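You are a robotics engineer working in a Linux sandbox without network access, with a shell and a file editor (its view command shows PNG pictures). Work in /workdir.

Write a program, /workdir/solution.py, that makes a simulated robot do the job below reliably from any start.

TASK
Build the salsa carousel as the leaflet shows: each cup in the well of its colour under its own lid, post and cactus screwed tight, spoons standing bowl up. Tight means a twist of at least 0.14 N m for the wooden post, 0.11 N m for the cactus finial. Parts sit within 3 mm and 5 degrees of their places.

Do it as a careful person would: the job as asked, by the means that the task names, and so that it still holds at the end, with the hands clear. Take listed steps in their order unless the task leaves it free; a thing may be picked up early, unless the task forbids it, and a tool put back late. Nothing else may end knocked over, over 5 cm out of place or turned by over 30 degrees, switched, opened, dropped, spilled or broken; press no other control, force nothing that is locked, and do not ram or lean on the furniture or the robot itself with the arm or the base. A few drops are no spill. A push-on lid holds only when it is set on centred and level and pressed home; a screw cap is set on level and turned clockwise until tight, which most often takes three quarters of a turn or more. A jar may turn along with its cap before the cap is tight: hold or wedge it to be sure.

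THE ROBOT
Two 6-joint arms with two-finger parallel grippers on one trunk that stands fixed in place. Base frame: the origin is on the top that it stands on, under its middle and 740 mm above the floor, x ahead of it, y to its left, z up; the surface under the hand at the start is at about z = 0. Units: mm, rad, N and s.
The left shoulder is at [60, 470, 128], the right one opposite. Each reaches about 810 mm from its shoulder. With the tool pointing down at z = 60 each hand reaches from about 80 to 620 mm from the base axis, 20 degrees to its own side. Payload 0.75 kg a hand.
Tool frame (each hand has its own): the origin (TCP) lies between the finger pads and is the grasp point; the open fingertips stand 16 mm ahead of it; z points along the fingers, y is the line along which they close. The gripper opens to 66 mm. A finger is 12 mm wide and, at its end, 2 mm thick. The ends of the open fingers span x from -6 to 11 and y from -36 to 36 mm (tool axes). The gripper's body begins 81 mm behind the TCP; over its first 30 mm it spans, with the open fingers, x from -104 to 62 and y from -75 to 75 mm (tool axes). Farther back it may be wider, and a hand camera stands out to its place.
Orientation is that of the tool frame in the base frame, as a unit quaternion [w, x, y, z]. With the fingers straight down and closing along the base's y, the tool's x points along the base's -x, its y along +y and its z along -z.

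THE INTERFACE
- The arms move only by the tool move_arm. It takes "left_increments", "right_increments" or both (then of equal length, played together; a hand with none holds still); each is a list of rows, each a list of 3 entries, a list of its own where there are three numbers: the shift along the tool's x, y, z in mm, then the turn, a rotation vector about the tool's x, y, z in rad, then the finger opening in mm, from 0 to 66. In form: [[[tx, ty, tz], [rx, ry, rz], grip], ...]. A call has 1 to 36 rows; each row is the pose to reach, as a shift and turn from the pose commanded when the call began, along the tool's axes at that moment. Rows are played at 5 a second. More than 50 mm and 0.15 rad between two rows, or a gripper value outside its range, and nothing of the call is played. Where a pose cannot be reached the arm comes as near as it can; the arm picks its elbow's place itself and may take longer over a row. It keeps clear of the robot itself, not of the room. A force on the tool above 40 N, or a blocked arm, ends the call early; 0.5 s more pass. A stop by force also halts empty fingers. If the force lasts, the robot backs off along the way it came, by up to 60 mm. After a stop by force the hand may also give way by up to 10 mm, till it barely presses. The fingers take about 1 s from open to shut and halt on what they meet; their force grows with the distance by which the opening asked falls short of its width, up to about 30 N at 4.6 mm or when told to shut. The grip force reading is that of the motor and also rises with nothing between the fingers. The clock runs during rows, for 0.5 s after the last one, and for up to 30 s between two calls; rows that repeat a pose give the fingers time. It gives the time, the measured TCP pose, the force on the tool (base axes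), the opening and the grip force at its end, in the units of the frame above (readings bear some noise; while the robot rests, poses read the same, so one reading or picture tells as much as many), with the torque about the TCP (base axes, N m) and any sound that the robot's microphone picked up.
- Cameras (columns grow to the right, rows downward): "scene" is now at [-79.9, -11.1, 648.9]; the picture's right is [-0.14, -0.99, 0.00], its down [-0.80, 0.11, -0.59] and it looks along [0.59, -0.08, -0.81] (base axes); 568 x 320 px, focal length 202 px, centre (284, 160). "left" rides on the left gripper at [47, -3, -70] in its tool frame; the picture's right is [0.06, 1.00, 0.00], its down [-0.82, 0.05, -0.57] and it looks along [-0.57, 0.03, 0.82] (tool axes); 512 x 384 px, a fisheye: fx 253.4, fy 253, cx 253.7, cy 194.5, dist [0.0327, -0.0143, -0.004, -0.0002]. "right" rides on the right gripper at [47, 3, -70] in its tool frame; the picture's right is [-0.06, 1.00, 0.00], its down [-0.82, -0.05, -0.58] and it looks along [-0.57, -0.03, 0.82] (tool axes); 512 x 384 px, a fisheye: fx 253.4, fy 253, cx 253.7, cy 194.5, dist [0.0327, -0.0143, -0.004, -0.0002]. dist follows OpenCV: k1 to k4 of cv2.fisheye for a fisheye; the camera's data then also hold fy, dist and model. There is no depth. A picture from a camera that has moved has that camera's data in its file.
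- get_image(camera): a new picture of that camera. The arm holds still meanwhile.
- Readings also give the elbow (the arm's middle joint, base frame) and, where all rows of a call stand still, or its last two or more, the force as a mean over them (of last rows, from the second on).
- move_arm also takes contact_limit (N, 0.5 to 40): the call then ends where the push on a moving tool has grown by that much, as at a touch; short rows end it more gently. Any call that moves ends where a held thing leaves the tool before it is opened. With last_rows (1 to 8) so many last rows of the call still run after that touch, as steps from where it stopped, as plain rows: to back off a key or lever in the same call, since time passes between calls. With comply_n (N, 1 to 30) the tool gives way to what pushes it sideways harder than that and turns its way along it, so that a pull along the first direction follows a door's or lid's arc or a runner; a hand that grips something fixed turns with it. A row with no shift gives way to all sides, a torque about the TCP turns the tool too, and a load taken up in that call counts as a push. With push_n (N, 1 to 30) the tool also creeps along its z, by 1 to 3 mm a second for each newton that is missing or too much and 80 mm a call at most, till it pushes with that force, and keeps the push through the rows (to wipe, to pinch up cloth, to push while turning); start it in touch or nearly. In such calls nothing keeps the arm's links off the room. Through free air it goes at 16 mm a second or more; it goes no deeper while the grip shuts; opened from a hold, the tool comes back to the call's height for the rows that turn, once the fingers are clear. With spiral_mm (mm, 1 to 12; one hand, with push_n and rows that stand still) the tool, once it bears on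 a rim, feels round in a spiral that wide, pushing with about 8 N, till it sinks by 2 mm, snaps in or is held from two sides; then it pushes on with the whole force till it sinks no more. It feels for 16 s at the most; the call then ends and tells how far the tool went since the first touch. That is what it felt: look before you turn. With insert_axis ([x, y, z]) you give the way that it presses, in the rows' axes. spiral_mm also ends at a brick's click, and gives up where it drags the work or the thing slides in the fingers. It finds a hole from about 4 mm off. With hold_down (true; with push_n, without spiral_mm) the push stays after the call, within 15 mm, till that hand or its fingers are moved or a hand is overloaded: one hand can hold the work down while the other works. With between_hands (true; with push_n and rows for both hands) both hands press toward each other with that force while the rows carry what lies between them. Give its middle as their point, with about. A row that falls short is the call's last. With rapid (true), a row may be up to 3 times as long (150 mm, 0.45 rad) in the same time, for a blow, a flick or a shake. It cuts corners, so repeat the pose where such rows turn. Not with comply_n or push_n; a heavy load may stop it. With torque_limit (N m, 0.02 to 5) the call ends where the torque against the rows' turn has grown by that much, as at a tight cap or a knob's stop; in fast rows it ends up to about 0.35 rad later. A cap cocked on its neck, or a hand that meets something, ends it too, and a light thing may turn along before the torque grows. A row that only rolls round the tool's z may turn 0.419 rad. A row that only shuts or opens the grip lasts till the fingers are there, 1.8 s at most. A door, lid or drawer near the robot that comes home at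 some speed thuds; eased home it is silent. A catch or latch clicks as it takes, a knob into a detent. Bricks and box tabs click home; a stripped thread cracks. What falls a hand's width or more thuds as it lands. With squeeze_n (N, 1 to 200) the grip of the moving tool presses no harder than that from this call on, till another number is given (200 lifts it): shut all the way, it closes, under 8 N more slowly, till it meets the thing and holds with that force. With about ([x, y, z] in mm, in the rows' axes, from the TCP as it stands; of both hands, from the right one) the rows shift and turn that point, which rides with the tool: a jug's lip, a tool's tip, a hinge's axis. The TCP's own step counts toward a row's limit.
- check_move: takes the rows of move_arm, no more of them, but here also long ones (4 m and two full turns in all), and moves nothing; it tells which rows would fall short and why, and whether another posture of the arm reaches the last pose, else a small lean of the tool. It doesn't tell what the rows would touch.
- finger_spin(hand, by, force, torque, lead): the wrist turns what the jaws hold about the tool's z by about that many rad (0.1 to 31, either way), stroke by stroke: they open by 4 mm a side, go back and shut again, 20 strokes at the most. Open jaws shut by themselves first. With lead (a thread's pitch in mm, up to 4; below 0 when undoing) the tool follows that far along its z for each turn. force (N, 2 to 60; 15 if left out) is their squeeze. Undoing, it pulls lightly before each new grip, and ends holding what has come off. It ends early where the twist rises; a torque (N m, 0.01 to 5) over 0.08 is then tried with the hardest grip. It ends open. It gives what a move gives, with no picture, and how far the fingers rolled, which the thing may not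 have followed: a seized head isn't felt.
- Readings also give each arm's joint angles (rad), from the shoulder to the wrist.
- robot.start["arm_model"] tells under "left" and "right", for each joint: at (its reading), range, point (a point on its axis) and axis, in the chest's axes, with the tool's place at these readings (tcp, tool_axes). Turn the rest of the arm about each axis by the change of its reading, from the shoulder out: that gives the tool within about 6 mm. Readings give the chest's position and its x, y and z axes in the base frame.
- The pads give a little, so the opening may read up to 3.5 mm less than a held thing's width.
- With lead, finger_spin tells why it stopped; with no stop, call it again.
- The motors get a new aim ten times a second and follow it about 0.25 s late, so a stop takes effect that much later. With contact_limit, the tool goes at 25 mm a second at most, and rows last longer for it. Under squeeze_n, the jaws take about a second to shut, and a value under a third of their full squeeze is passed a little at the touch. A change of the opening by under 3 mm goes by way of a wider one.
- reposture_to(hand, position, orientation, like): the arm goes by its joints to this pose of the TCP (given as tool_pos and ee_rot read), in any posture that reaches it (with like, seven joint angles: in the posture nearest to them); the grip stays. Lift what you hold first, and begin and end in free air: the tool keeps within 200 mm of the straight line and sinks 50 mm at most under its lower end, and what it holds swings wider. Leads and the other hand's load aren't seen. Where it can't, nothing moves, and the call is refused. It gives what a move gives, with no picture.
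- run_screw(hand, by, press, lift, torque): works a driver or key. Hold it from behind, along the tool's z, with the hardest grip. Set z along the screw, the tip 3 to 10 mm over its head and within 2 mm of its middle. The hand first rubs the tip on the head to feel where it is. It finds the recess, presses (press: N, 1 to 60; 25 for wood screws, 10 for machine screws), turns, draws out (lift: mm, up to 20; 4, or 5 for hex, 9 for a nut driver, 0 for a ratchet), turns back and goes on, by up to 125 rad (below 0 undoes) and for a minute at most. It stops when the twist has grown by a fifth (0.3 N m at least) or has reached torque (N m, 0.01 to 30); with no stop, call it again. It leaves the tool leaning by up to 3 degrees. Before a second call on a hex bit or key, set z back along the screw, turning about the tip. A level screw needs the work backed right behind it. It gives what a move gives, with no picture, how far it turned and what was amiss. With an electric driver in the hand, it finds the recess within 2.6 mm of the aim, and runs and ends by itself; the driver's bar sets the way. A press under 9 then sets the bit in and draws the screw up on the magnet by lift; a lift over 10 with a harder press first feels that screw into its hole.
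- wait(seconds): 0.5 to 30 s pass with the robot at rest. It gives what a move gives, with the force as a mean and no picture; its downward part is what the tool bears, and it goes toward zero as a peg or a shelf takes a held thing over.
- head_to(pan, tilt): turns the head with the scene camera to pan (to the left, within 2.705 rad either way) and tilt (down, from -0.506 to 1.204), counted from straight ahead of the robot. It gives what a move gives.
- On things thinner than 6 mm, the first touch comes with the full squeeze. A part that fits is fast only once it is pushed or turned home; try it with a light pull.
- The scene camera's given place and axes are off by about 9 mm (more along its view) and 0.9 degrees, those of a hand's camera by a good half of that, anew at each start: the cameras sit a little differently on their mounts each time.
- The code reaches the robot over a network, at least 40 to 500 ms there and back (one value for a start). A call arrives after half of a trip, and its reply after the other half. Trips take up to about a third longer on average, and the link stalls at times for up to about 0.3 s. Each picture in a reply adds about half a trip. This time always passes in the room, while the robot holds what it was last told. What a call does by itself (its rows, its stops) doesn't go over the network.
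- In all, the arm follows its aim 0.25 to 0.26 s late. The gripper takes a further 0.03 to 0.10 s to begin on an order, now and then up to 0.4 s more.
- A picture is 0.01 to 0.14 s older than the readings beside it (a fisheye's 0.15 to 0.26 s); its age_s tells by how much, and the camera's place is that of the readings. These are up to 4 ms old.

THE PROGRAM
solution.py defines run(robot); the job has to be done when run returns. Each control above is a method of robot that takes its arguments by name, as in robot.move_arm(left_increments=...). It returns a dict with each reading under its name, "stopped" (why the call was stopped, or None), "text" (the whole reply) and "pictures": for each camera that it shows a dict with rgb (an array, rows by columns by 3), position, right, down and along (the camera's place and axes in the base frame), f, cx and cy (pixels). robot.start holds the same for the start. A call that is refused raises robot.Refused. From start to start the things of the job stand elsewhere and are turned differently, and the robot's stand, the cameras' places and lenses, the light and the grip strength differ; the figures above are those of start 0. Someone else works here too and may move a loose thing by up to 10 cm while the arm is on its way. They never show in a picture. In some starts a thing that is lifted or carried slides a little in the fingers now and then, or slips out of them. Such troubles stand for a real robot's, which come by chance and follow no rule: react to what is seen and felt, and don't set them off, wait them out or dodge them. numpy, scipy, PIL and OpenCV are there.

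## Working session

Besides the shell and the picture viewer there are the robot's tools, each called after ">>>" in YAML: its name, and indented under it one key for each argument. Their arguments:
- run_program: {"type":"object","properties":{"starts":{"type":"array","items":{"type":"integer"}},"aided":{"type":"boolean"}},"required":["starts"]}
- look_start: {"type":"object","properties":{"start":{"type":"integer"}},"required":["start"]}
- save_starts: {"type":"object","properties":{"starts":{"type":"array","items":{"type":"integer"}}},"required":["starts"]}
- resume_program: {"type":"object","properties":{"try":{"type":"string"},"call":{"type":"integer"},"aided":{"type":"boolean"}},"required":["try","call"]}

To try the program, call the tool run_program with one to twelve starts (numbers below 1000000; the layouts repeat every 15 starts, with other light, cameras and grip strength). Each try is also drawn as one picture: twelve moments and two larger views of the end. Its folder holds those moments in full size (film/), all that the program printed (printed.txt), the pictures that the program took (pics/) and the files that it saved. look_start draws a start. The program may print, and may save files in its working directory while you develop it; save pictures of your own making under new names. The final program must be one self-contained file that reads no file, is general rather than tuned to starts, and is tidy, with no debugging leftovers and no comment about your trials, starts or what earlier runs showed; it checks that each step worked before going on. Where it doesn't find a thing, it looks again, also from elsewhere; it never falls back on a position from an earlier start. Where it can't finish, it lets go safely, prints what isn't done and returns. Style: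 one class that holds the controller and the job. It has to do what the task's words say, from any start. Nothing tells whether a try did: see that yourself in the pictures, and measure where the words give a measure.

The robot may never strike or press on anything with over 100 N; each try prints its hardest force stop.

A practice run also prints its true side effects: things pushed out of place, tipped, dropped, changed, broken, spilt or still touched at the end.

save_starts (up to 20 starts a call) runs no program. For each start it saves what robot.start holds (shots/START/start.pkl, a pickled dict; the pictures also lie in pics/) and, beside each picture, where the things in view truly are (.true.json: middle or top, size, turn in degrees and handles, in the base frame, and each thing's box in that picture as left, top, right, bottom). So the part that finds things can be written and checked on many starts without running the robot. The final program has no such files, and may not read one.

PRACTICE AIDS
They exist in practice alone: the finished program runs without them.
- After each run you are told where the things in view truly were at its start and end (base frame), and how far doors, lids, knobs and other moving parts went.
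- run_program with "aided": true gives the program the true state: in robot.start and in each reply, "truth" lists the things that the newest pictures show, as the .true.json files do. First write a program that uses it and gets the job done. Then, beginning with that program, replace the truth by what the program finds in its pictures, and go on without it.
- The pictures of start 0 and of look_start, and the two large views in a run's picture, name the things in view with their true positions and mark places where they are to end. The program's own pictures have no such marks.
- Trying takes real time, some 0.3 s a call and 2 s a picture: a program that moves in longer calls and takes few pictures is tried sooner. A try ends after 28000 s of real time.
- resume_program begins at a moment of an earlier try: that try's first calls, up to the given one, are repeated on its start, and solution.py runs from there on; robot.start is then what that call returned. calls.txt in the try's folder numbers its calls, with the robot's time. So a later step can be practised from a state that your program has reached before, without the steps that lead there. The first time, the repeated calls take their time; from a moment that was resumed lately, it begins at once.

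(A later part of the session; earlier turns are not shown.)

View /tmp/a.png

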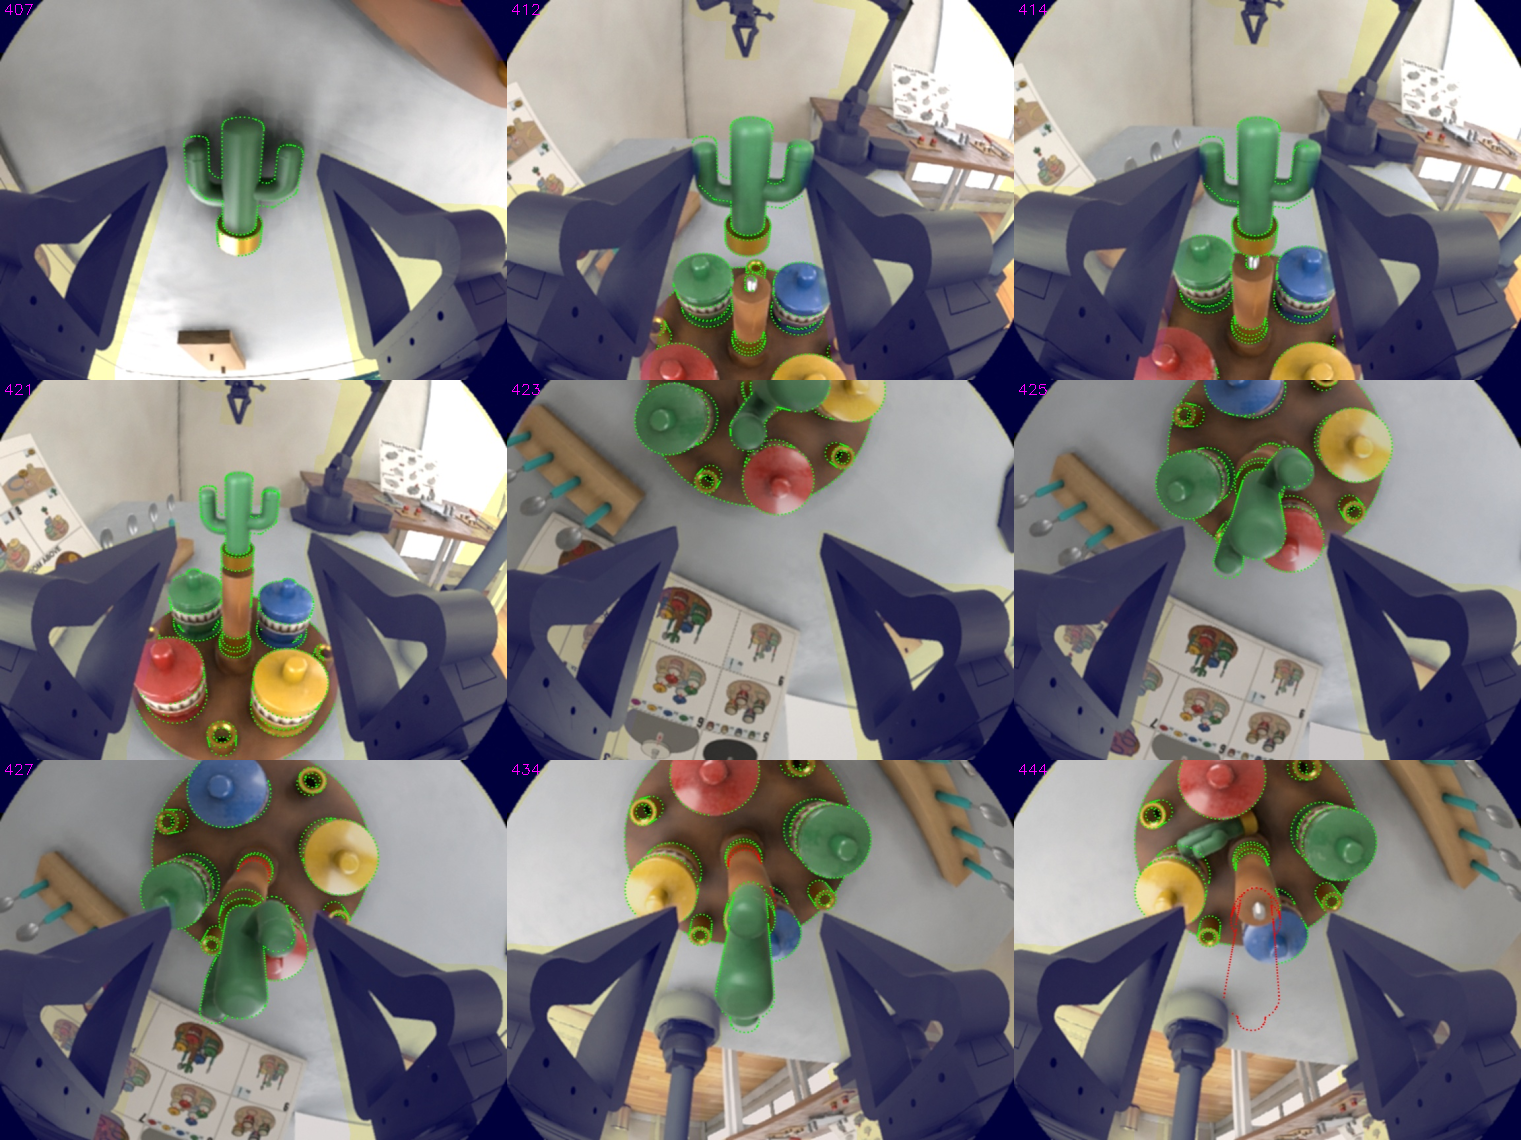

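```bash
cd /workdir/runs; for r in 012_start19 014_start34 014_start35 014_start30 014_start43; do echo == $r; grep -E "(LOWERED|SETTLE) (post|cactus)|STROKE" $r/dev.txt | cut -c1-100 | sed 's/SETTLE/S/; s/STROKE/K/' | tr '\n' ';' | sed 's/; *\[[0-9]*\] LOWERED/\nLOWERED/g'; echo; done
```

```text
== 012_start19
[451] K 180 False;[454] S post [0.5 0.1 6.1] 0.1;[460] K 180 False;[463] S post [0.5 0.1 5.4] 0.2;[470] K 180 False;[473] S post [0.6 0.  4.7] 0.2;[480] K 180 False;[483] S post [0.7 0.  4.1] 0.2;[491] K 180 False;[494] S post [0.7 0.1 3.6] 0.3;[501] K 180 False;[504] S post [0.7 0.1 2.9] 0.3;[511] K 180 False;[514] S post [0.7 0.1 2.2] 0.2;[524] K 180 True;[527] S post [0.7 0.1 1.7] 0.3
LOWERED cactus [ 0.8 -1.7  2.3] 0.6;[552] S cactus [-0.4 -0.9  3.4] 0.2;[562] K 180 False;[565] S cactus [-0.4  0.1  5.3] 0.1;[570] K 181 False;[573] S cactus [-0.4  0.1  4.9] 0.3;[579] K 181 False;[582] S cactus [-0.3  0.   4.3] 0.3;[587] K 181 False;[590] S cactus [-0.3  0.   3.9] 0.4;[595] K 181 False;[598] S cactus [-0.3  0.   3.3] 0.4;[603] K 181 False;[606] S cactus [-0.3  0.1  2.8] 0.4;[611] K 181 False;[614] S cactus [-0.3  0.   2.2] 0.3;[619] K 181 False;[622] S cactus [-0.3  0.1  1.9] 0.4;[630] K 181 False;[633] S cactus [-0.3  0.1  1.2] 0.3;[638] K 182 False;[641] S cactus [-0.2  0.1  0.7] 0.3;[648] K 180 False;[651] S cactus [-0.2  0.2  0.1] 0.2;[665] K 181 False;[668] S cactus [-0.2  0.1 -0.8] 0.0;[678] K 173 True;[681] S cactus [-0.1  0.1 -0.5] 0.0;
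== 014_start34
[330] LOWERED post [-0.1 -0.9  5.4] 0.4;[334] S post [-0.6  0.2  6.2] 0.4;[346] K 180 False;[349] S post [-0.2  0.1  5.7] 0.3;[356] K 180 False;[359] S post [0.  0.  5.2] 0.4;[366] K 180 False;[369] S post [ 0.1 -0.   4.6] 0.4;[376] K 180 False;[379] S post [ 0.2 -0.   4.1] 0.4;[386] K 180 False;[389] S post [ 0.2 -0.   3.4] 0.4;[396] K 180 False;[399] S post [ 0.3 -0.   2.9] 0.4;[406] K 180 False;[409] S post [ 0.3 -0.   2.2] 0.3;[420] K 180 True;[423] S post [0.3 0.  1.7] 0.4
LOWERED cactus [ 0.1 -0.8  4.5] 0.9;[449] S cactus [-0.7 -0.1  4.4] 0.2;[464] K 30 False;[467] S cactus [-0.4  0.1  5.3] 0.1;[472] K 180 False;[475] S cactus [-0.4  0.   5. ] 0.2;[480] K 181 False;[483] S cactus [-0.4 -0.   4.5] 0.2;[490] K 181 False;[493] S cactus [-0.4 -0.1  4. ] 0.2;[499] K 180 False;[502] S cactus [-0.4 -0.1  3.4] 0.2;[507] K 181 False;[510] S cactus [-0.4 -0.1  3. ] 0.2;[515] K 181 False;[518] S cactus [-0.3 -0.1  2.4] 0.2;[523] K 181 False;[526] S cactus [-0.3 -0.   2. ] 0.2;[534] K 181 False;[537] S cactus [-0.3 -0.   1.5] 0.2;[544] K 181 False;[547] S cactus [-0.3 -0.   1.1] 0.2;[552] K 181 False;[555] S cactus [-0.3 -0.   0.4] 0.2;[561] K 181 False;[564] S cactus [-0.3 -0.   0. ] 0.2;[569] K 179 False;[572] S cactus [-0.3 -0.  -0.5] 0.2;[592] K 181 True;[595] S cactus [-0.2 -0.  -0.5] 0.2;
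== 014_start35
[349] LOWERED post [-0.3 -0.9  1.3] 0.4
LOWERED post [0.1 0.  7.1] 0.8;[376] S post [-0.9  0.4  7.4] 1.3;[387] K 180 False;[390] S post [-0.   0.3  5.9] 0.2;[397] K 180 False;[400] S post [0.1 0.3 5.2] 0.1;[407] K 180 False;[410] S post [0.3 0.3 4.6] 0.1;[418] K 180 False;[421] S post [0.3 0.3 4. ] 0.1;[428] K 180 False;[431] S post [0.3 0.3 3.5] 0.2;[439] K 180 False;[442] S post [0.3 0.3 3. ] 0.3;[449] K 180 False;[452] S post [0.3 0.3 2.4] 0.3;[458] K 180 False;[461] S post [0.3 0.3 1.8] 0.3;[474] K 180 True;[477] S post [0.1 0.2 0.7] 0.1
LOWERED cactus [-0.1 -0.8  5.4] 0.8;[502] S cactus [-0.5 -0.3  6. ] 0.1;[513] K 180 False;[516] S cactus [-0.5 -0.2  5.3] 0.2;[524] K 182 False;[527] S cactus [-0.4 -0.2  5. ] 0.1;[532] K 181 False;[535] S cactus [-0.4 -0.2  4.5] 0.2;[542] K 181 False;[545] S cactus [-0.3 -0.2  3.9] 0.2;[550] K 181 False;[553] S cactus [-0.3 -0.1  3.4] 0.2;[560] K 180 False;[563] S cactus [-0.3 -0.2  3. ] 0.2;[568] K 181 False;[571] S cactus [-0.3 -0.1  2.5] 0.2;[578] K 181 False;[581] S cactus [-0.3 -0.1  2. ] 0.2;[588] K 181 False;[591] S cactus [-0.2 -0.1  1.5] 0.1;[598] K 182 False;[601] S cactus [-0.2 -0.1  1. ] 0.1;[606] K 181 False;[609] S cactus [-0.2 -0.1  0.4] 0.1;[617] K 181 False;[620] S cactus [-0.2 -0.1 -0. ] 0.1;[634] K 184 True;[637] S cactus [-0.1 -0.1  0.1] 0.2;
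== 014_start30
[302] LOWERED post [-0.1 -0.5  5.7] 0.4;[306] S post [-0.4  0.   6.6] 0.1;[319] K 180 False;[322] S post [-0.3 -0.1  5.8] 0.5;[329] K 180 False;[332] S post [-0.2 -0.   5.4] 0.6;[339] K 180 False;[342] S post [-0.1  0.   4.8] 0.6;[349] K 180 False;[352] S post [-0.1  0.1  4.2] 0.7;[359] K 180 False;[362] S post [-0.1  0.1  3.6] 0.7;[370] K 180 False;[373] S post [-0.1  0.1  3. ] 0.7;[380] K 180 False;[383] S post [-0.1  0.1  2.5] 0.8;[395] K 180 True;[398] S post [-0.1  0.1  1.9] 0.8
LOWERED cactus [-0.6 -1.6  8. ] 1.1;[421] S cactus [-0.   0.1  5.5] 4.0;[431] K 150 False;[434] S cactus [0.2 1.9 7. ] 7.8;[441] K 180 False;[444] S cactus [0.1 1.3 6.6] 6.2;
== 014_start43
[361] LOWERED post [ 1.  -5.8 13.3] 1.6
LOWERED post [ 0.5 -0.7  4.2] 0.4;[374] S post [0.3 0.1 5.2] 0.1;
```

```bash
cd /workdir/runs; sed -n 440,530p 014_start43/dev.txt | cut -c1-250 | grep -v "SITS post"
```

```text
[361]   play l 6 at [143.2 123.6 148.2] miss [ 0.6 -4.   7.5 -1.5 -0.3  0.2] w 22.8 F [ 0.4 -4.6 17.9] Tz 0.03 contact j5 2.3 1.5
[361] LOWERED post [ 1.  -5.8 13.3] 1.6
[362]   play l 7 at [142.7 127.3 167.5] miss [ 0.1 -0.3 -1.4 -0.   0.1  0.1] w 22.8 F [ 0.8 -1.1 -6.6] Tz -0.04  j5 2.1 1.5
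[363] look left ['post', 'turntable'] True turntable:0.74/0.5/0.3 post:0.62/3.4/3.9 red lid:1.00/0.2/0.3 yellow lid:1.00/0.2/0.2 yellow cup:0.83/0.2/0.2 green cup:0.67/0.1/0.2 blue cup:0.87/0.1/0.1 collar:0.83/0.3/0.0 FAIL:  turntable err [-5.5 -0.2 
[364]   play l 4 at [143.3 128.9 159.3] miss [ 0.9  0.4 -0.   0.5 -0.2 -0.3] w 22.8 F [  2.4 -10.2   1.4] Tz 0.02  j5 1.8 1.4
[365] look left ['post'] True turntable:0.76/0.4/0.1 post:0.65/0.7/0.7 red lid:1.00/0.2/0.2 yellow lid:1.00/0.3/0.2 yellow cup:0.93/0.3/0.1 green cup:0.76/0.1/0.1 blue cup:0.81/0.2/0.2 collar:0.79/0.0/0.2 FAIL:  yaws [118.0, 117.0, None, None]
[366]   play l 5 at [141.3 128.9 151.1] miss [-1.  -0.2  0.4 -0.5  0.2  0.2] w 22.8 F [ 1.9 -9.7  1. ] Tz -0.01  j5 2.1 1.9
[367]   play l 8 at [142.3 130.2 150.5] miss [ 0.1  1.1 -0.2 -0.2 -0.1  0. ] w 22.8 F [ 0.8 -1.2  4.2] Tz 0.02  j5 2.1 1.6
[368]   play l 8 at [142.7 128.3 150.7] miss [ 0.5 -0.8 -0.1  0.4  0.   0.1] w 22.8 F [ 0.9 -0.7  3.9] Tz 0.0  j5 2.2 1.6
[369]   play l 6 at [142.6 129.7 141.5] miss [ 0.3  0.7  0.8  0.5  0.  -0.1] w 22.8 F [ 0.9 -0.1  8.9] Tz 0.06 contact j5 2.0 1.5
[370]   play l 5 at [142.6 128.9 140. ] miss [ 0.3 -0.2  7.3 -0.4 -0.2 -0.1] w 22.8 F [-0.8  3.7 20.5] Tz 0.02 contact j5 2.0 1.5
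[370] LOWERED post [ 0.5 -0.7  4.2] 0.4
[371]   play l 2 at [142.7 129.  140.2] miss [ 0.1  0.1  0.2 -0.  -0.1 -0. ] w 22.8 F [ 0.6 -0.8  6.7] Tz 0.03  j5 2.0 1.4
[372]   play l 0 at [142.6 129.2 139.6] miss [-0.1  0.2 -0.6  0.1  0.  -0. ] w 32.8 F [ 0.7 -0.7  4. ] Tz -0.01  j5 2.0 1.4
[373]   play l 9 at [140.2 132.6 200.1] miss [-1.4 -1.   0.8 -0.2  0.  -0.2] w 32.8 F [-0.3 -1.1 -6.2] Tz 0.0  j5 2.0 1.4
[374] look left ['post'] True turntable:0.79/0.3/0.1 post:0.58/1.5/0.6 red lid:0.98/0.4/0.3 red cup:1.00/0.2/0.2 yellow lid:1.00/0.2/0.1 yellow cup:1.00/0.1/0.1 green cup:0.79/0.4/0.1 blue cup:0.88/0.1/0.1 green lid:1.00/0.1/0.0 blue lid:1.00/0.6/0.2
[374] SETTLE post [0.3 0.1 5.2] 0.1
[374] PLAN post ('left', 2.1, 0) cpu 1.7
[375]   play l 7 at [169.   88.1 137.4] miss [ 2.4  0.1 -1.8  0.  -0.  -0. ] w 61.8 F [ 0.5 -1.3  4. ] Tz -0.04  j5 14.5 14.2
[376] look left ['post'] True turntable:0.74/0.5/0.1 post:0.93/1.0/0.1 blue lid:1.00/0.7/0.1 green lid:1.00/0.6/0.2 blue cup:0.90/0.7/0.8 green cup:0.67/0.2/0.3 FAIL:  yaws [118.0, 117.0, None, None]
[377]   play l 5 at [153.1 114.  132.6] miss [ 0.3  1.4  2.4 -0.   0.   0.3] w 61.8 F [  3.3 -10.4   0. ] Tz 0.02  j5 16.0 15.7
[378] look left ['post'] False turntable:0.78/0.1/0.2 yellow lid:1.00/0.2/0.3 red lid:1.00/0.1/0.1 blue lid:1.00/0.3/0.1 blue cup:0.96/0.3/0.1 green lid:1.00/0.2/0.0 green cup:0.74/0.3/0.3 collar:0.84/0.2/0.2 FAIL:post  yaws [118.0, 117.0, None, None
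[378] LOSE post
[378] search left post True [ 349.4 -174.4   11.5] 0.0
[378] SETBACK RuntimeError('the post is not where it was') reach_for < tighten < advance < logged
[379]   play l 0 at [152.6 114.7 132.7] miss [-0.5  0.5 -0.2  0.1 -0.1 -0. ] w 61.8 F [ 2.2 -7.3  0.5] Tz -0.01  j5 16.0 15.7
[380]   play l 9 at [176.8  70.1 151.8] miss [-1.  -1.5 -0.9 -0.2  0.2 -0.3] w 61.8 F [-3.3  9.5 -3.2] Tz -0.02  j5 13.8 13.7
[381]   play l 21 at [327.4 469.3 252.6] miss [-2.7 -0.8  2.8 -1.1 -0.2  0.1] w 61.8 F [ 4.2 -0.5  0. ] Tz 0.04  j5 0.2 0.5
[382]   play r 16 at [ 360.4 -150.6  184.2] miss [ 1.  -1.3 -5.4 -0.9  0.1 -0.4] w 65.7 F [-7.8 -8.9 -4.4] Tz 0.01  j5 13.9 13.7
[383] look right ['post'] False rack:1.00/0.8/0.4 third spoon:1.00/0.2/0.3 second spoon:1.00/0.3/0.3 fourth spoon:1.00/0.6/0.3 first spoon:1.00/0.4/0.3 FAIL:post  yaws [118.0, 117.0, None, None]
[383] LOSE post
[383] search right post True [ 336.4 -300.9   11.5] 0.0
[383] LOSE post
[384]   play r 7 at [ 345.5 -259.6  212.1] miss [-1.7  1.1  2.1  0.1 -0.5  0.3] w 65.7 F [7.9 7.2 4.3] Tz -0.04  j5 2.8 2.2
[385] search right post True [ 330.3 -281.9    0. ] 1.0
[386]   play r 4 at [ 332.4 -281.6  193.3] miss [ 2.   0.3  1.8  0.2 -0.3 -0.2] w 65.7 F [8.5 5.9 3.5] Tz 0.02  j5 1.4 0.8
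[387] look right ['post'] False rack:0.98/0.6/0.5 first spoon:1.00/0.3/0.2 second spoon:1.00/0.4/0.4 FAIL:post  yaws [118.0, 117.0, None, None]
[387] LOSE post
[387] search right post True [ 326.7 -281.9   35. ] 1.0
[387] LOSE post
[388]   play r 10 at [ 326.9 -469.5  251.6] miss [-3.2  0.4  1.6  0.4 -0.2  0.2] w 65.7 F [ 7.6 -0.6  3.4] Tz -0.01  j5 -3.0 -3.2
[390] search scene post True [ 340.  -240.9    0. ] 1.0
[391]   play r 12 at [ 343.  -239.6  189.9] miss [ 2.9  1.3 -1.6 -0.5  0.  -0.2] w 65.7 F [-5.8 -6.1 -3.3] Tz 0.02  j5 6.1 5.8
[392] look right ['post'] False rack:1.00/0.7/0.7 first spoon:1.00/0.2/0.3 second spoon:1.00/0.1/0.2 third spoon:1.00/0.3/0.3 FAIL:post  post err [ 193.  -372.9  -70.5] tilt 0/0.0 yaws [None, 117.0, -82.0, -146.0]
[392] LOSE post
[392] search right post True [ 364.2 -231.6   11.5] 0.0
[392] LOSE post
[393]   play r 12 at [ 328.1 -465.8  251.6] miss [-1.9  4.2  1.6  0.5 -0.8  0.3] w 65.7 F [8.9 0.9 3.3] Tz -0.03  j5 -2.4 -3.1
[395] search scene post True [ 377.1 -254.2   11.5] 0.0
[396]   play r 10 at [ 344.7 -281.3  160. ] miss [ 3.6 -6.3 -1.5 -0.8  0.3 -0.3] w 65.7 F [1.7 0.2 4.1] Tz 0.0  j5 0.8 0.7
[397] look right ['post'] False rack:1.00/0.4/0.5 first spoon:1.00/0.2/0.2 second spoon:1.00/0.5/0.3 FAIL:  post err [ 194.1 -407.  -100.5] tilt 0/90.0 yaws [None, 117.0, -82.0, -146.0]
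[398]   play r 18 at [ 365.  -317.9  152.3] miss [-1.8  1.5 -0.2  0.1  0.3  0.3] w 65.7 F [-4.8 -1.5  0. ] Tz -0.07  j5 -112.7 -112.9
[399] look right ['post'] False rack:0.94/0.9/0.3 first spoon:1.00/0.4/0.2 second spoon:0.97/0.7/0.5 third spoon:0.97/1.0/0.5 FAIL:  post err [ 194.1 -407.  -100.5] tilt 0/90.0 yaws [118.0, 117.0, -82.0, None]
[401]   play r 33 at [ 369.3 -317.6  156.4] miss [ 2.4  1.8  4.   0.2 -1.2  0.1] w 65.7 F [ 4.5  1.3 -2.4] Tz -0.01  j5 67.5 67.5
[402] look right ['post'] True rack:0.89/1.1/0.4 second spoon:1.00/0.4/0.4 post:0.53/6.4/12.1 FAIL:  post err [ 193.1 -401.1 -114.3] tilt 0/98.9 yaws [None, 117.0, -82.0, -146.0]
[402] PLAN post None cpu 0.2
[402] MAKE ROOM post
[402] ASIDE post
[402] PLAN post None cpu 0.2
[402] SETBACK RuntimeError('no grasp takes the post to its place') fit < advance < logged
[403]   play r 20 at [ 338.8 -271.6  143.8] miss [-1.2 -2.5 -3.9 -0.4  0.6 -0.1] w 65.7 F [1.  1.9 4.2] Tz -0.02  j5 2.0 2.0
[404] look right ['post'] False rack:0.99/1.0/0.7 first spoon:1.00/0.2/0.3 second spoon:0.98/0.5/0.4 FAIL:post  post err [ 193.  -401.1 -114.4] tilt 0/98.9 yaws [None, 117.0, -82.0, -146.0]
[404] LOSE post
[404] search right post True [ 349.8 -225.2   11.5] 0.0
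[404] LOSE post
[405]   play r 5 at [ 349.2 -265.9  209.8] miss [-0.6  0.9 -0.2 -0.   0.1 -0.2] w 65.7 F [-5.7 -4.3 -5.4] Tz -0.01  j5 2.0 1.5
[406] search right post True [ 327.5 -276.8   70. ] 1.0
[407]   play r 5 at [ 327.  -276.7  263.7] miss [-0.5  0.1  2.2  0.1 -0.1  0. ] w 65.7 F [ 2.7  1.4 -4.4] Tz -0.02  j5 2.4 2.1
[408] look right ['post'] True post:0.47/8.8/2.0 FAIL:  post err [ 176.1 -414.1    4.9] tilt 0/2.0 yaws [118.0, 117.0, -82.0, None]
[408] PLAN post ('right', 3.6, 24) cpu 2.0
[409]   play r 6 at [ 298.4 -295.9  203.3] miss [-1.4 -3.6  1.4 -0.1 -0.1 -0.2] w 42.5 F [6.6 4.4 3.5] Tz -0.01  j5 7.9 7.8
[410] look right ['post'] False second spoon:1.00/0.4/0.2 FAIL:post  post err [ 176.1 -414.1    4.9] tilt 0/2.0 yaws [None, 117.0, -82.0, -146.0]
[410] LOSE post
[410] search right post True [ 324.2 -281.6   11.5] 0.0
[410] LOSE post
[410] SETBACK RuntimeError('the post is not where it was') reach_for < pick < fit < advance < logged
[411]   play r 6 at [ 355.4 -248.1  205.6] miss [ 1.8  4.2 -4.4  0.2 -0.3  0.1] w 65.8 F [-8.  -6.  -4.7] Tz -0.01  j5 3.3 2.9
[412] search right post True [ 329.7 -268.4   70. ] 1.0
[413]   play r 5 at [ 328.7 -268.3  263.9] miss [-1.   0.1  2.5 -0.   0.1  0.3] w 65.8 F [ 0.9  1.4 -5.9] Tz -0.03  j5 3.1 2.8
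[414] look right ['post'] True post:0.47/14.0/1.9 FAIL:  post err [ 176.4 -410.4    7.1] tilt 0/1.8 yaws [118.0, 117.0, -82.0, None]
[414] PLAN post ('right', 3.6, 24) cpu 1.5
[415]   play r 9 at [ 310.  -300.8  205.9] miss [-0.2 -2.2  1.5  0.1 -0.4 -0.4] w 42.6 F [7.8 3.8 4.2] Tz 0.07  j5 -40.5 -40.9
[416] look right ['post'] False first spoon:1.00/0.0/0.1 FAIL:post  post err [ 176.4 -410.4    7.1] tilt 0/1.8 yaws [None, 117.0, -82.0, -146.0]
[416] LOSE post
[416] search right post True [ 344.7 -237.2   46.5] 0.0
[416] SETBACK RuntimeError('the post is not where it was') reach_for < pick < fit < advance < logged
[416] PLAN post None cpu 1.0
[416] MAKE ROOM post
[416] ASIDE post
[416] PLAN post ('right', 22.5, 90) cpu 1.0
```

```bash
cd /workdir/runs; grep -h "LOWERED" 010_*/dev.txt 011_*/dev.txt 012_*/dev.txt 013_*/dev.txt 014_*/dev.txt | sed 's/^\[[0-9]*\] LOWERED //' | awk '{k=$1; if ($2 !~ /^\[/) k=$2; a[k]=a[k] " | " substr($0, index($0,"["))} END {for (k in a) print k, a[k]}' | tr -s ' ' | cut -c1-900; sed -n 424,441p 014_start43/dev.txt | cut -c1-250
```

```text
cactus | [ 1.1 -0.7 6.7] 1.5 | [ 0.8 -1.7 2.3] 0.6 | [-0.6 -1.6 8. ] 1.1 | [ 0.1 -0.8 4.5] 0.9 | [-0.1 -0.8 5.4] 0.8
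lid | [-0.2 1.2 -1.9] 0.0 | [-0.5 1.9 -0.6] 0.6 | [ 0.8 -0.5 -0.9] 0.2 | [ 0.7 -0. -1.2] 0.2 | [ 0.2 -0.8 -1.7] 0.4 | [ 0.2 0.7 -0.4] 0.3 | [0.5 0.1 0.5] 0.2 | [-0.1 -0.5 0.3] 0.3 | [0.4 1.1 0.1] 0.2 | [0. 0.7 0.3] 0.2 | [ 0.3 0.5 -0.3] 0.3 | [ 1. -1. 0.] 0.4 | [ 0.3 -0.9 -0.7] 0.4 | [ 0.1 -0.3 -0.6] 0.2 | [-0.3 1.9 -0.8] 0.7 | [ 0.4 -1.2 -0.6] 0.4 | [ 0.4 0.7 -0.5] 0.2 | [ 1.1 -0.9 -1.3] 0.3 | [ 0.6 -0.6 -0.1] 0.5 | [-0.3 0.5 -0.1] 0.1 | [ 0.3 1.8 -0.6] 0.7 | [ 1.2 -0.9 -0.6] 0.4
ring | [ 0.3 -0.4 -0.3] 0.3 | [-0.4 0.3 0.5] 0.3 | [ 0.5 0.5 -0.5] 0.1 | [ 0. -0.2 0.2] 0.4 | [-0.2 0.6 -0.2] 0.1 | [ 0.3 0.5 -0.1] 0.2 | [ 0.7 -0.7 0.1] 0.2 | [ 1.8 -1.9 -0.3] 0.5 | [ 0.5 -0.2 0. ] 0.1 | [ 0. 0.2 -0. ] 0.3 | [ 0.4 -0.2 -0.3] 0.2
turntable | [ 0.2 -0.1 -0.7] 0.1 | [ 0.2 -0.8 -0.1] 0.1 | [ 0.9 -0.2 12.8] 0.3 | [ 0.8 -0.6 -0.3] 0.1 | [ 0.2 -0.7 0. ] 0.4 | [-0.2 0.4 -0.6] 0.2 | [-0.1 0. -0.3] 0.2 | [-0.2 -0.1 -0.6] 0.3 | [-0. -0. -0.3] 0.1 | [ 0.5 0.2 -0.2] 0.2
spoon | [-0.8 1.5 -1. ] 0.3 | [ 0.6 1. -0. ] 0.2 | [ 0. -0.1 0.4] 0.0 | [ 0.3 0.6 -1.2] 0.2 | [ 0.5 1.2 -0.9] 0.3 | [ 0.6 1. -1. ] 0.3 | [ 0.7 1.1 -0.9] 0.3 | [-0.2 1.1 -0.8] 0.1 | [ 0.3 1.6 -2. ] 0.4 | [ 0.2 0.3 -1.5] 0.3 | [-0.4 1. -1.1] 0.1 | [-1.5 1.1 -2.3] 0.3
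cup | [-0.4 1.3 -0.5] 0.4 | [ 0.3 -0.9 -0.2] 0.2 | [1.5 1.5 0.8] 0.5 | [0.6 0.8 2.1] 0.2 | [ 0.5 -1.1 -0.3] 0.2 | [0.6 0.9 0.3] 0.5 | [1.9 0.4 0.3] 0.4 | [0.9 0.7 1. ] 0.3 | [ 0. -0.8 0.6] 0.2 | [-0.3 -0. 0.7] 0.2 | [ 1.6 -1.6 1.2] 0.5 | [1.1 1.3 1.1] 0.2 | [ 1.6 -1.4 0. ] 0.4 | [ 0.6 -1.2 0.1] 0.4 | [ 0.3 -0.4 -0.2] 0.1 | [-0.2 -0.1 0.5] 0.1 | [ 0.6 -1.1 0.3] 0.6 | [-0.5 -0.7 0.8] 0.2 | [ 1.4 -0. 1.1] 0.4 | [1.8 1.5 0.3] 0.7 | [ 0.6 -0.7 0.1] 0.3 | [0.8 0.5 0.3] 0.1 | [0.5 1. 0.3] 0.5 | [ 0.5 0.2 -1.5] 0.4 | [ 1.2 -1.1 0.6] 0.4 | [0.9 0.6 0.9] 0.2 | [ 0.5 -0.9 0.4] 0.2 | [ 1.5 1.3 -0. ] 0.3 | [-1.3 1.6 0.1] 0.8
post | [ 0.9 -0.6 5.8] 0.7 | [-0.1 -0.5 5.7] 0.4 | [-0.1 -0.9 5.4] 0.4 | [-0.3 -0.9 1.3] 0.4 | [0.1 0. 7.1] 0.8 | [ 1. -5.8 13.3] 1.6 | [ 0.5 -0.7 4.2] 0.4
collar | [ 0.3 -0.5 -0.4] 0.2 | [-0.2 -0.3 -0.7] 0.2 | [ 0.9 -0.6 -0.3] 0.3 | [-0.4 -0.6 -0.5] 0.2 | [-0.4 -0.4 -0.9] 0.1 | [ 1. -0.3 -0.6] 0.1 | [-0.5 -0.9 -0.4] 0.3 | [ 1.3 -0.3 -1. ] 0.2 | [-0.2 -0.2 -0.5] 0.1 | [ 0.4 -0.8 -1.4] 0.4 | [ 0.6 -0.4 -0.9] 0.4
[345]   play l 7 at [538.6 432.4  72.3] miss [-0.3  0.9  1.3 -0.3 -0.2 -0.2] w 42.6 F [1.  0.2 3.4] Tz 0.02  j5 4.5 5.2
[346]   play l 7 at [537.7 430.7  70. ] miss [-1.1 -0.8 -1.1  0.4 -0.   0.5] w 42.6 F [-0.7  0.5  2.1] Tz 0.02  j5 5.9 5.8
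[347] look left ['post'] True post:0.84/1.1/0.4 FAIL:  yaws [118.0, 117.0, None, None]
[348]   play l 8 at [539.9 431.   72. ] miss [ 1.2 -0.4  0.9 -0.3  0.3 -0.3] w 42.6 F [0.4 0.  4. ] Tz -0.01  j5 4.5 4.8
[349]   play l 7 at [538.7 431.8  71.1] miss [-0.1  0.4  0.  -0.  -0.1  0. ] w 42.6 F [ 2.9 -0.4  3.2] Tz 0.06  j5 5.0 5.5
[350] look left ['post'] True post:0.85/0.8/0.4 FAIL:  yaws [118.0, 117.0, None, None]
[351]   play l 0 at [538.8 431.8  70.1] miss [-0.  -0.1 -0.9  0.  -0.  -0. ] w 22.8 F [-7.9  1.1  0.6] Tz -0.01  j5 5.0 5.5
[352]   play l 8 at [537.8 431.5  98.6] miss [-1.  -0.3 -1.6  0.2  0.3 -0.1] w 22.8 F [ 0.8 -0.7 -7.6] Tz -0.02  j5 5.1 5.5
[353] look left ['post'] True post:0.78/0.8/0.5 FAIL:  yaws [118.0, 117.0, None, None]
[354]   play l 30 at [142.9 126.6 174. ] miss [ 0.4 -0.6  5.1 -0.5 -1.2  0.1] w 22.8 F [ 0.3 -0.3  3. ] Tz 0.0  j5 3.1 2.4
[355] look left ['post', 'turntable'] True turntable:0.79/0.4/0.1 post:0.69/0.4/0.2 red lid:1.00/0.2/0.2 yellow lid:1.00/0.1/0.2 yellow cup:0.83/0.2/0.1 blue cup:0.92/0.2/0.2 green cup:0.74/0.2/0.1 collar:0.87/0.1/0.1 FAIL:  turntable err [-5.5 -0.2 
[356]   play l 6 at [143.9 128.  157.5] miss [ 1.1  0.8 -1.  -0.1 -0.  -0.1] w 22.8 F [-1.4 -0.5  2.5] Tz -0.01  j5 1.8 1.4
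[357] look left ['post'] True turntable:0.76/0.2/0.1 post:0.61/0.6/0.2 red lid:1.00/0.1/0.2 yellow lid:1.00/0.1/0.3 red cup:1.00/0.4/0.4 yellow cup:1.00/0.4/0.1 green cup:0.69/0.2/0.1 blue cup:0.88/0.2/0.3 collar:0.78/0.1/0.2 FAIL:  yaws [118.0, 117.
[358]   play l 4 at [144.  128.4 150.3] miss [ 1.3  0.8  0.5  0.1 -0.1 -0. ] w 22.8 F [-0.2 -0.6  3.7] Tz -0.03  j5 1.9 1.8
[359]   play l 8 at [141.7 129.  150. ] miss [-1.   1.4  0.2 -0.2 -0.2 -0.1] w 22.8 F [-0.2 -0.8  4.4] Tz -0.03  j5 2.2 2.0
[360]   play l 8 at [142.9 126.  150.7] miss [ 0.3 -1.6  0.9 -0.  -0.   0.2] w 22.8 F [ 0.2 -0.4  3.5] Tz -0.01  j5 2.3 1.7
[361]   play l 6 at [143.2 123.6 148.2] miss [ 0.6 -4.   7.5 -1.5 -0.3  0.2] w 22.8 F [ 0.4 -4.6 17.9] Tz 0.03 contact j5 2.3 1.5
[361] LOWERED post [ 1.  -5.8 13.3] 1.6
```

```bash
cd /workdir/dev; python3 t_one.py 014_start43:355:post 014_start43:363:post 014_start43:374:post 014_start43:378:post 2>&1 | tail -5; sed -i 's/r=55/r=90/; s/z=5,/z=2,/' t_one.py; python3 t_one.py 014_start43:357:post 014_start43:363:post 014_start43:374:post 014_start43:378:post 014_start30:412:post 014_start30:427:post 2>&1 | tail -6
```

```text
014_start43:355:post 0.7009345794392523 [ 0.19 -0.06 -0.67  0.01  0.    0.  ]
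014_start43:363:post 0.6391752577319587 [ 0.23  0.13 -1.17  0.02  0.01 -0.  ]
014_start43:374:post 0.5671641791044776 [-0.25  0.49  1.26  0.    0.    0.  ]
014_start43:378:post 0.5327102803738317 [-0.19  0.69  1.04  0.    0.   -0.  ]
014_start43:357:post 0.6559139784946236 [ 0.09 -0.16 -1.39  0.01  0.01 -0.  ]
014_start43:363:post 0.6391752577319587 [ 0.23  0.13 -1.17  0.02  0.01 -0.  ]
014_start43:374:post 0.5671641791044776 [-0.25  0.49  1.26  0.    0.    0.  ]
014_start43:378:post 0.5327102803738317 [-0.19  0.69  1.04  0.    0.   -0.  ]
014_start30:412:post 0.5522388059701493 [ 0.22  0.43  1.12 -0.01 -0.02  0.  ]
014_start30:427:post 0.4074074074074074 [-0.83 -0.55  0.03  0.02 -0.   -0.  ]
```

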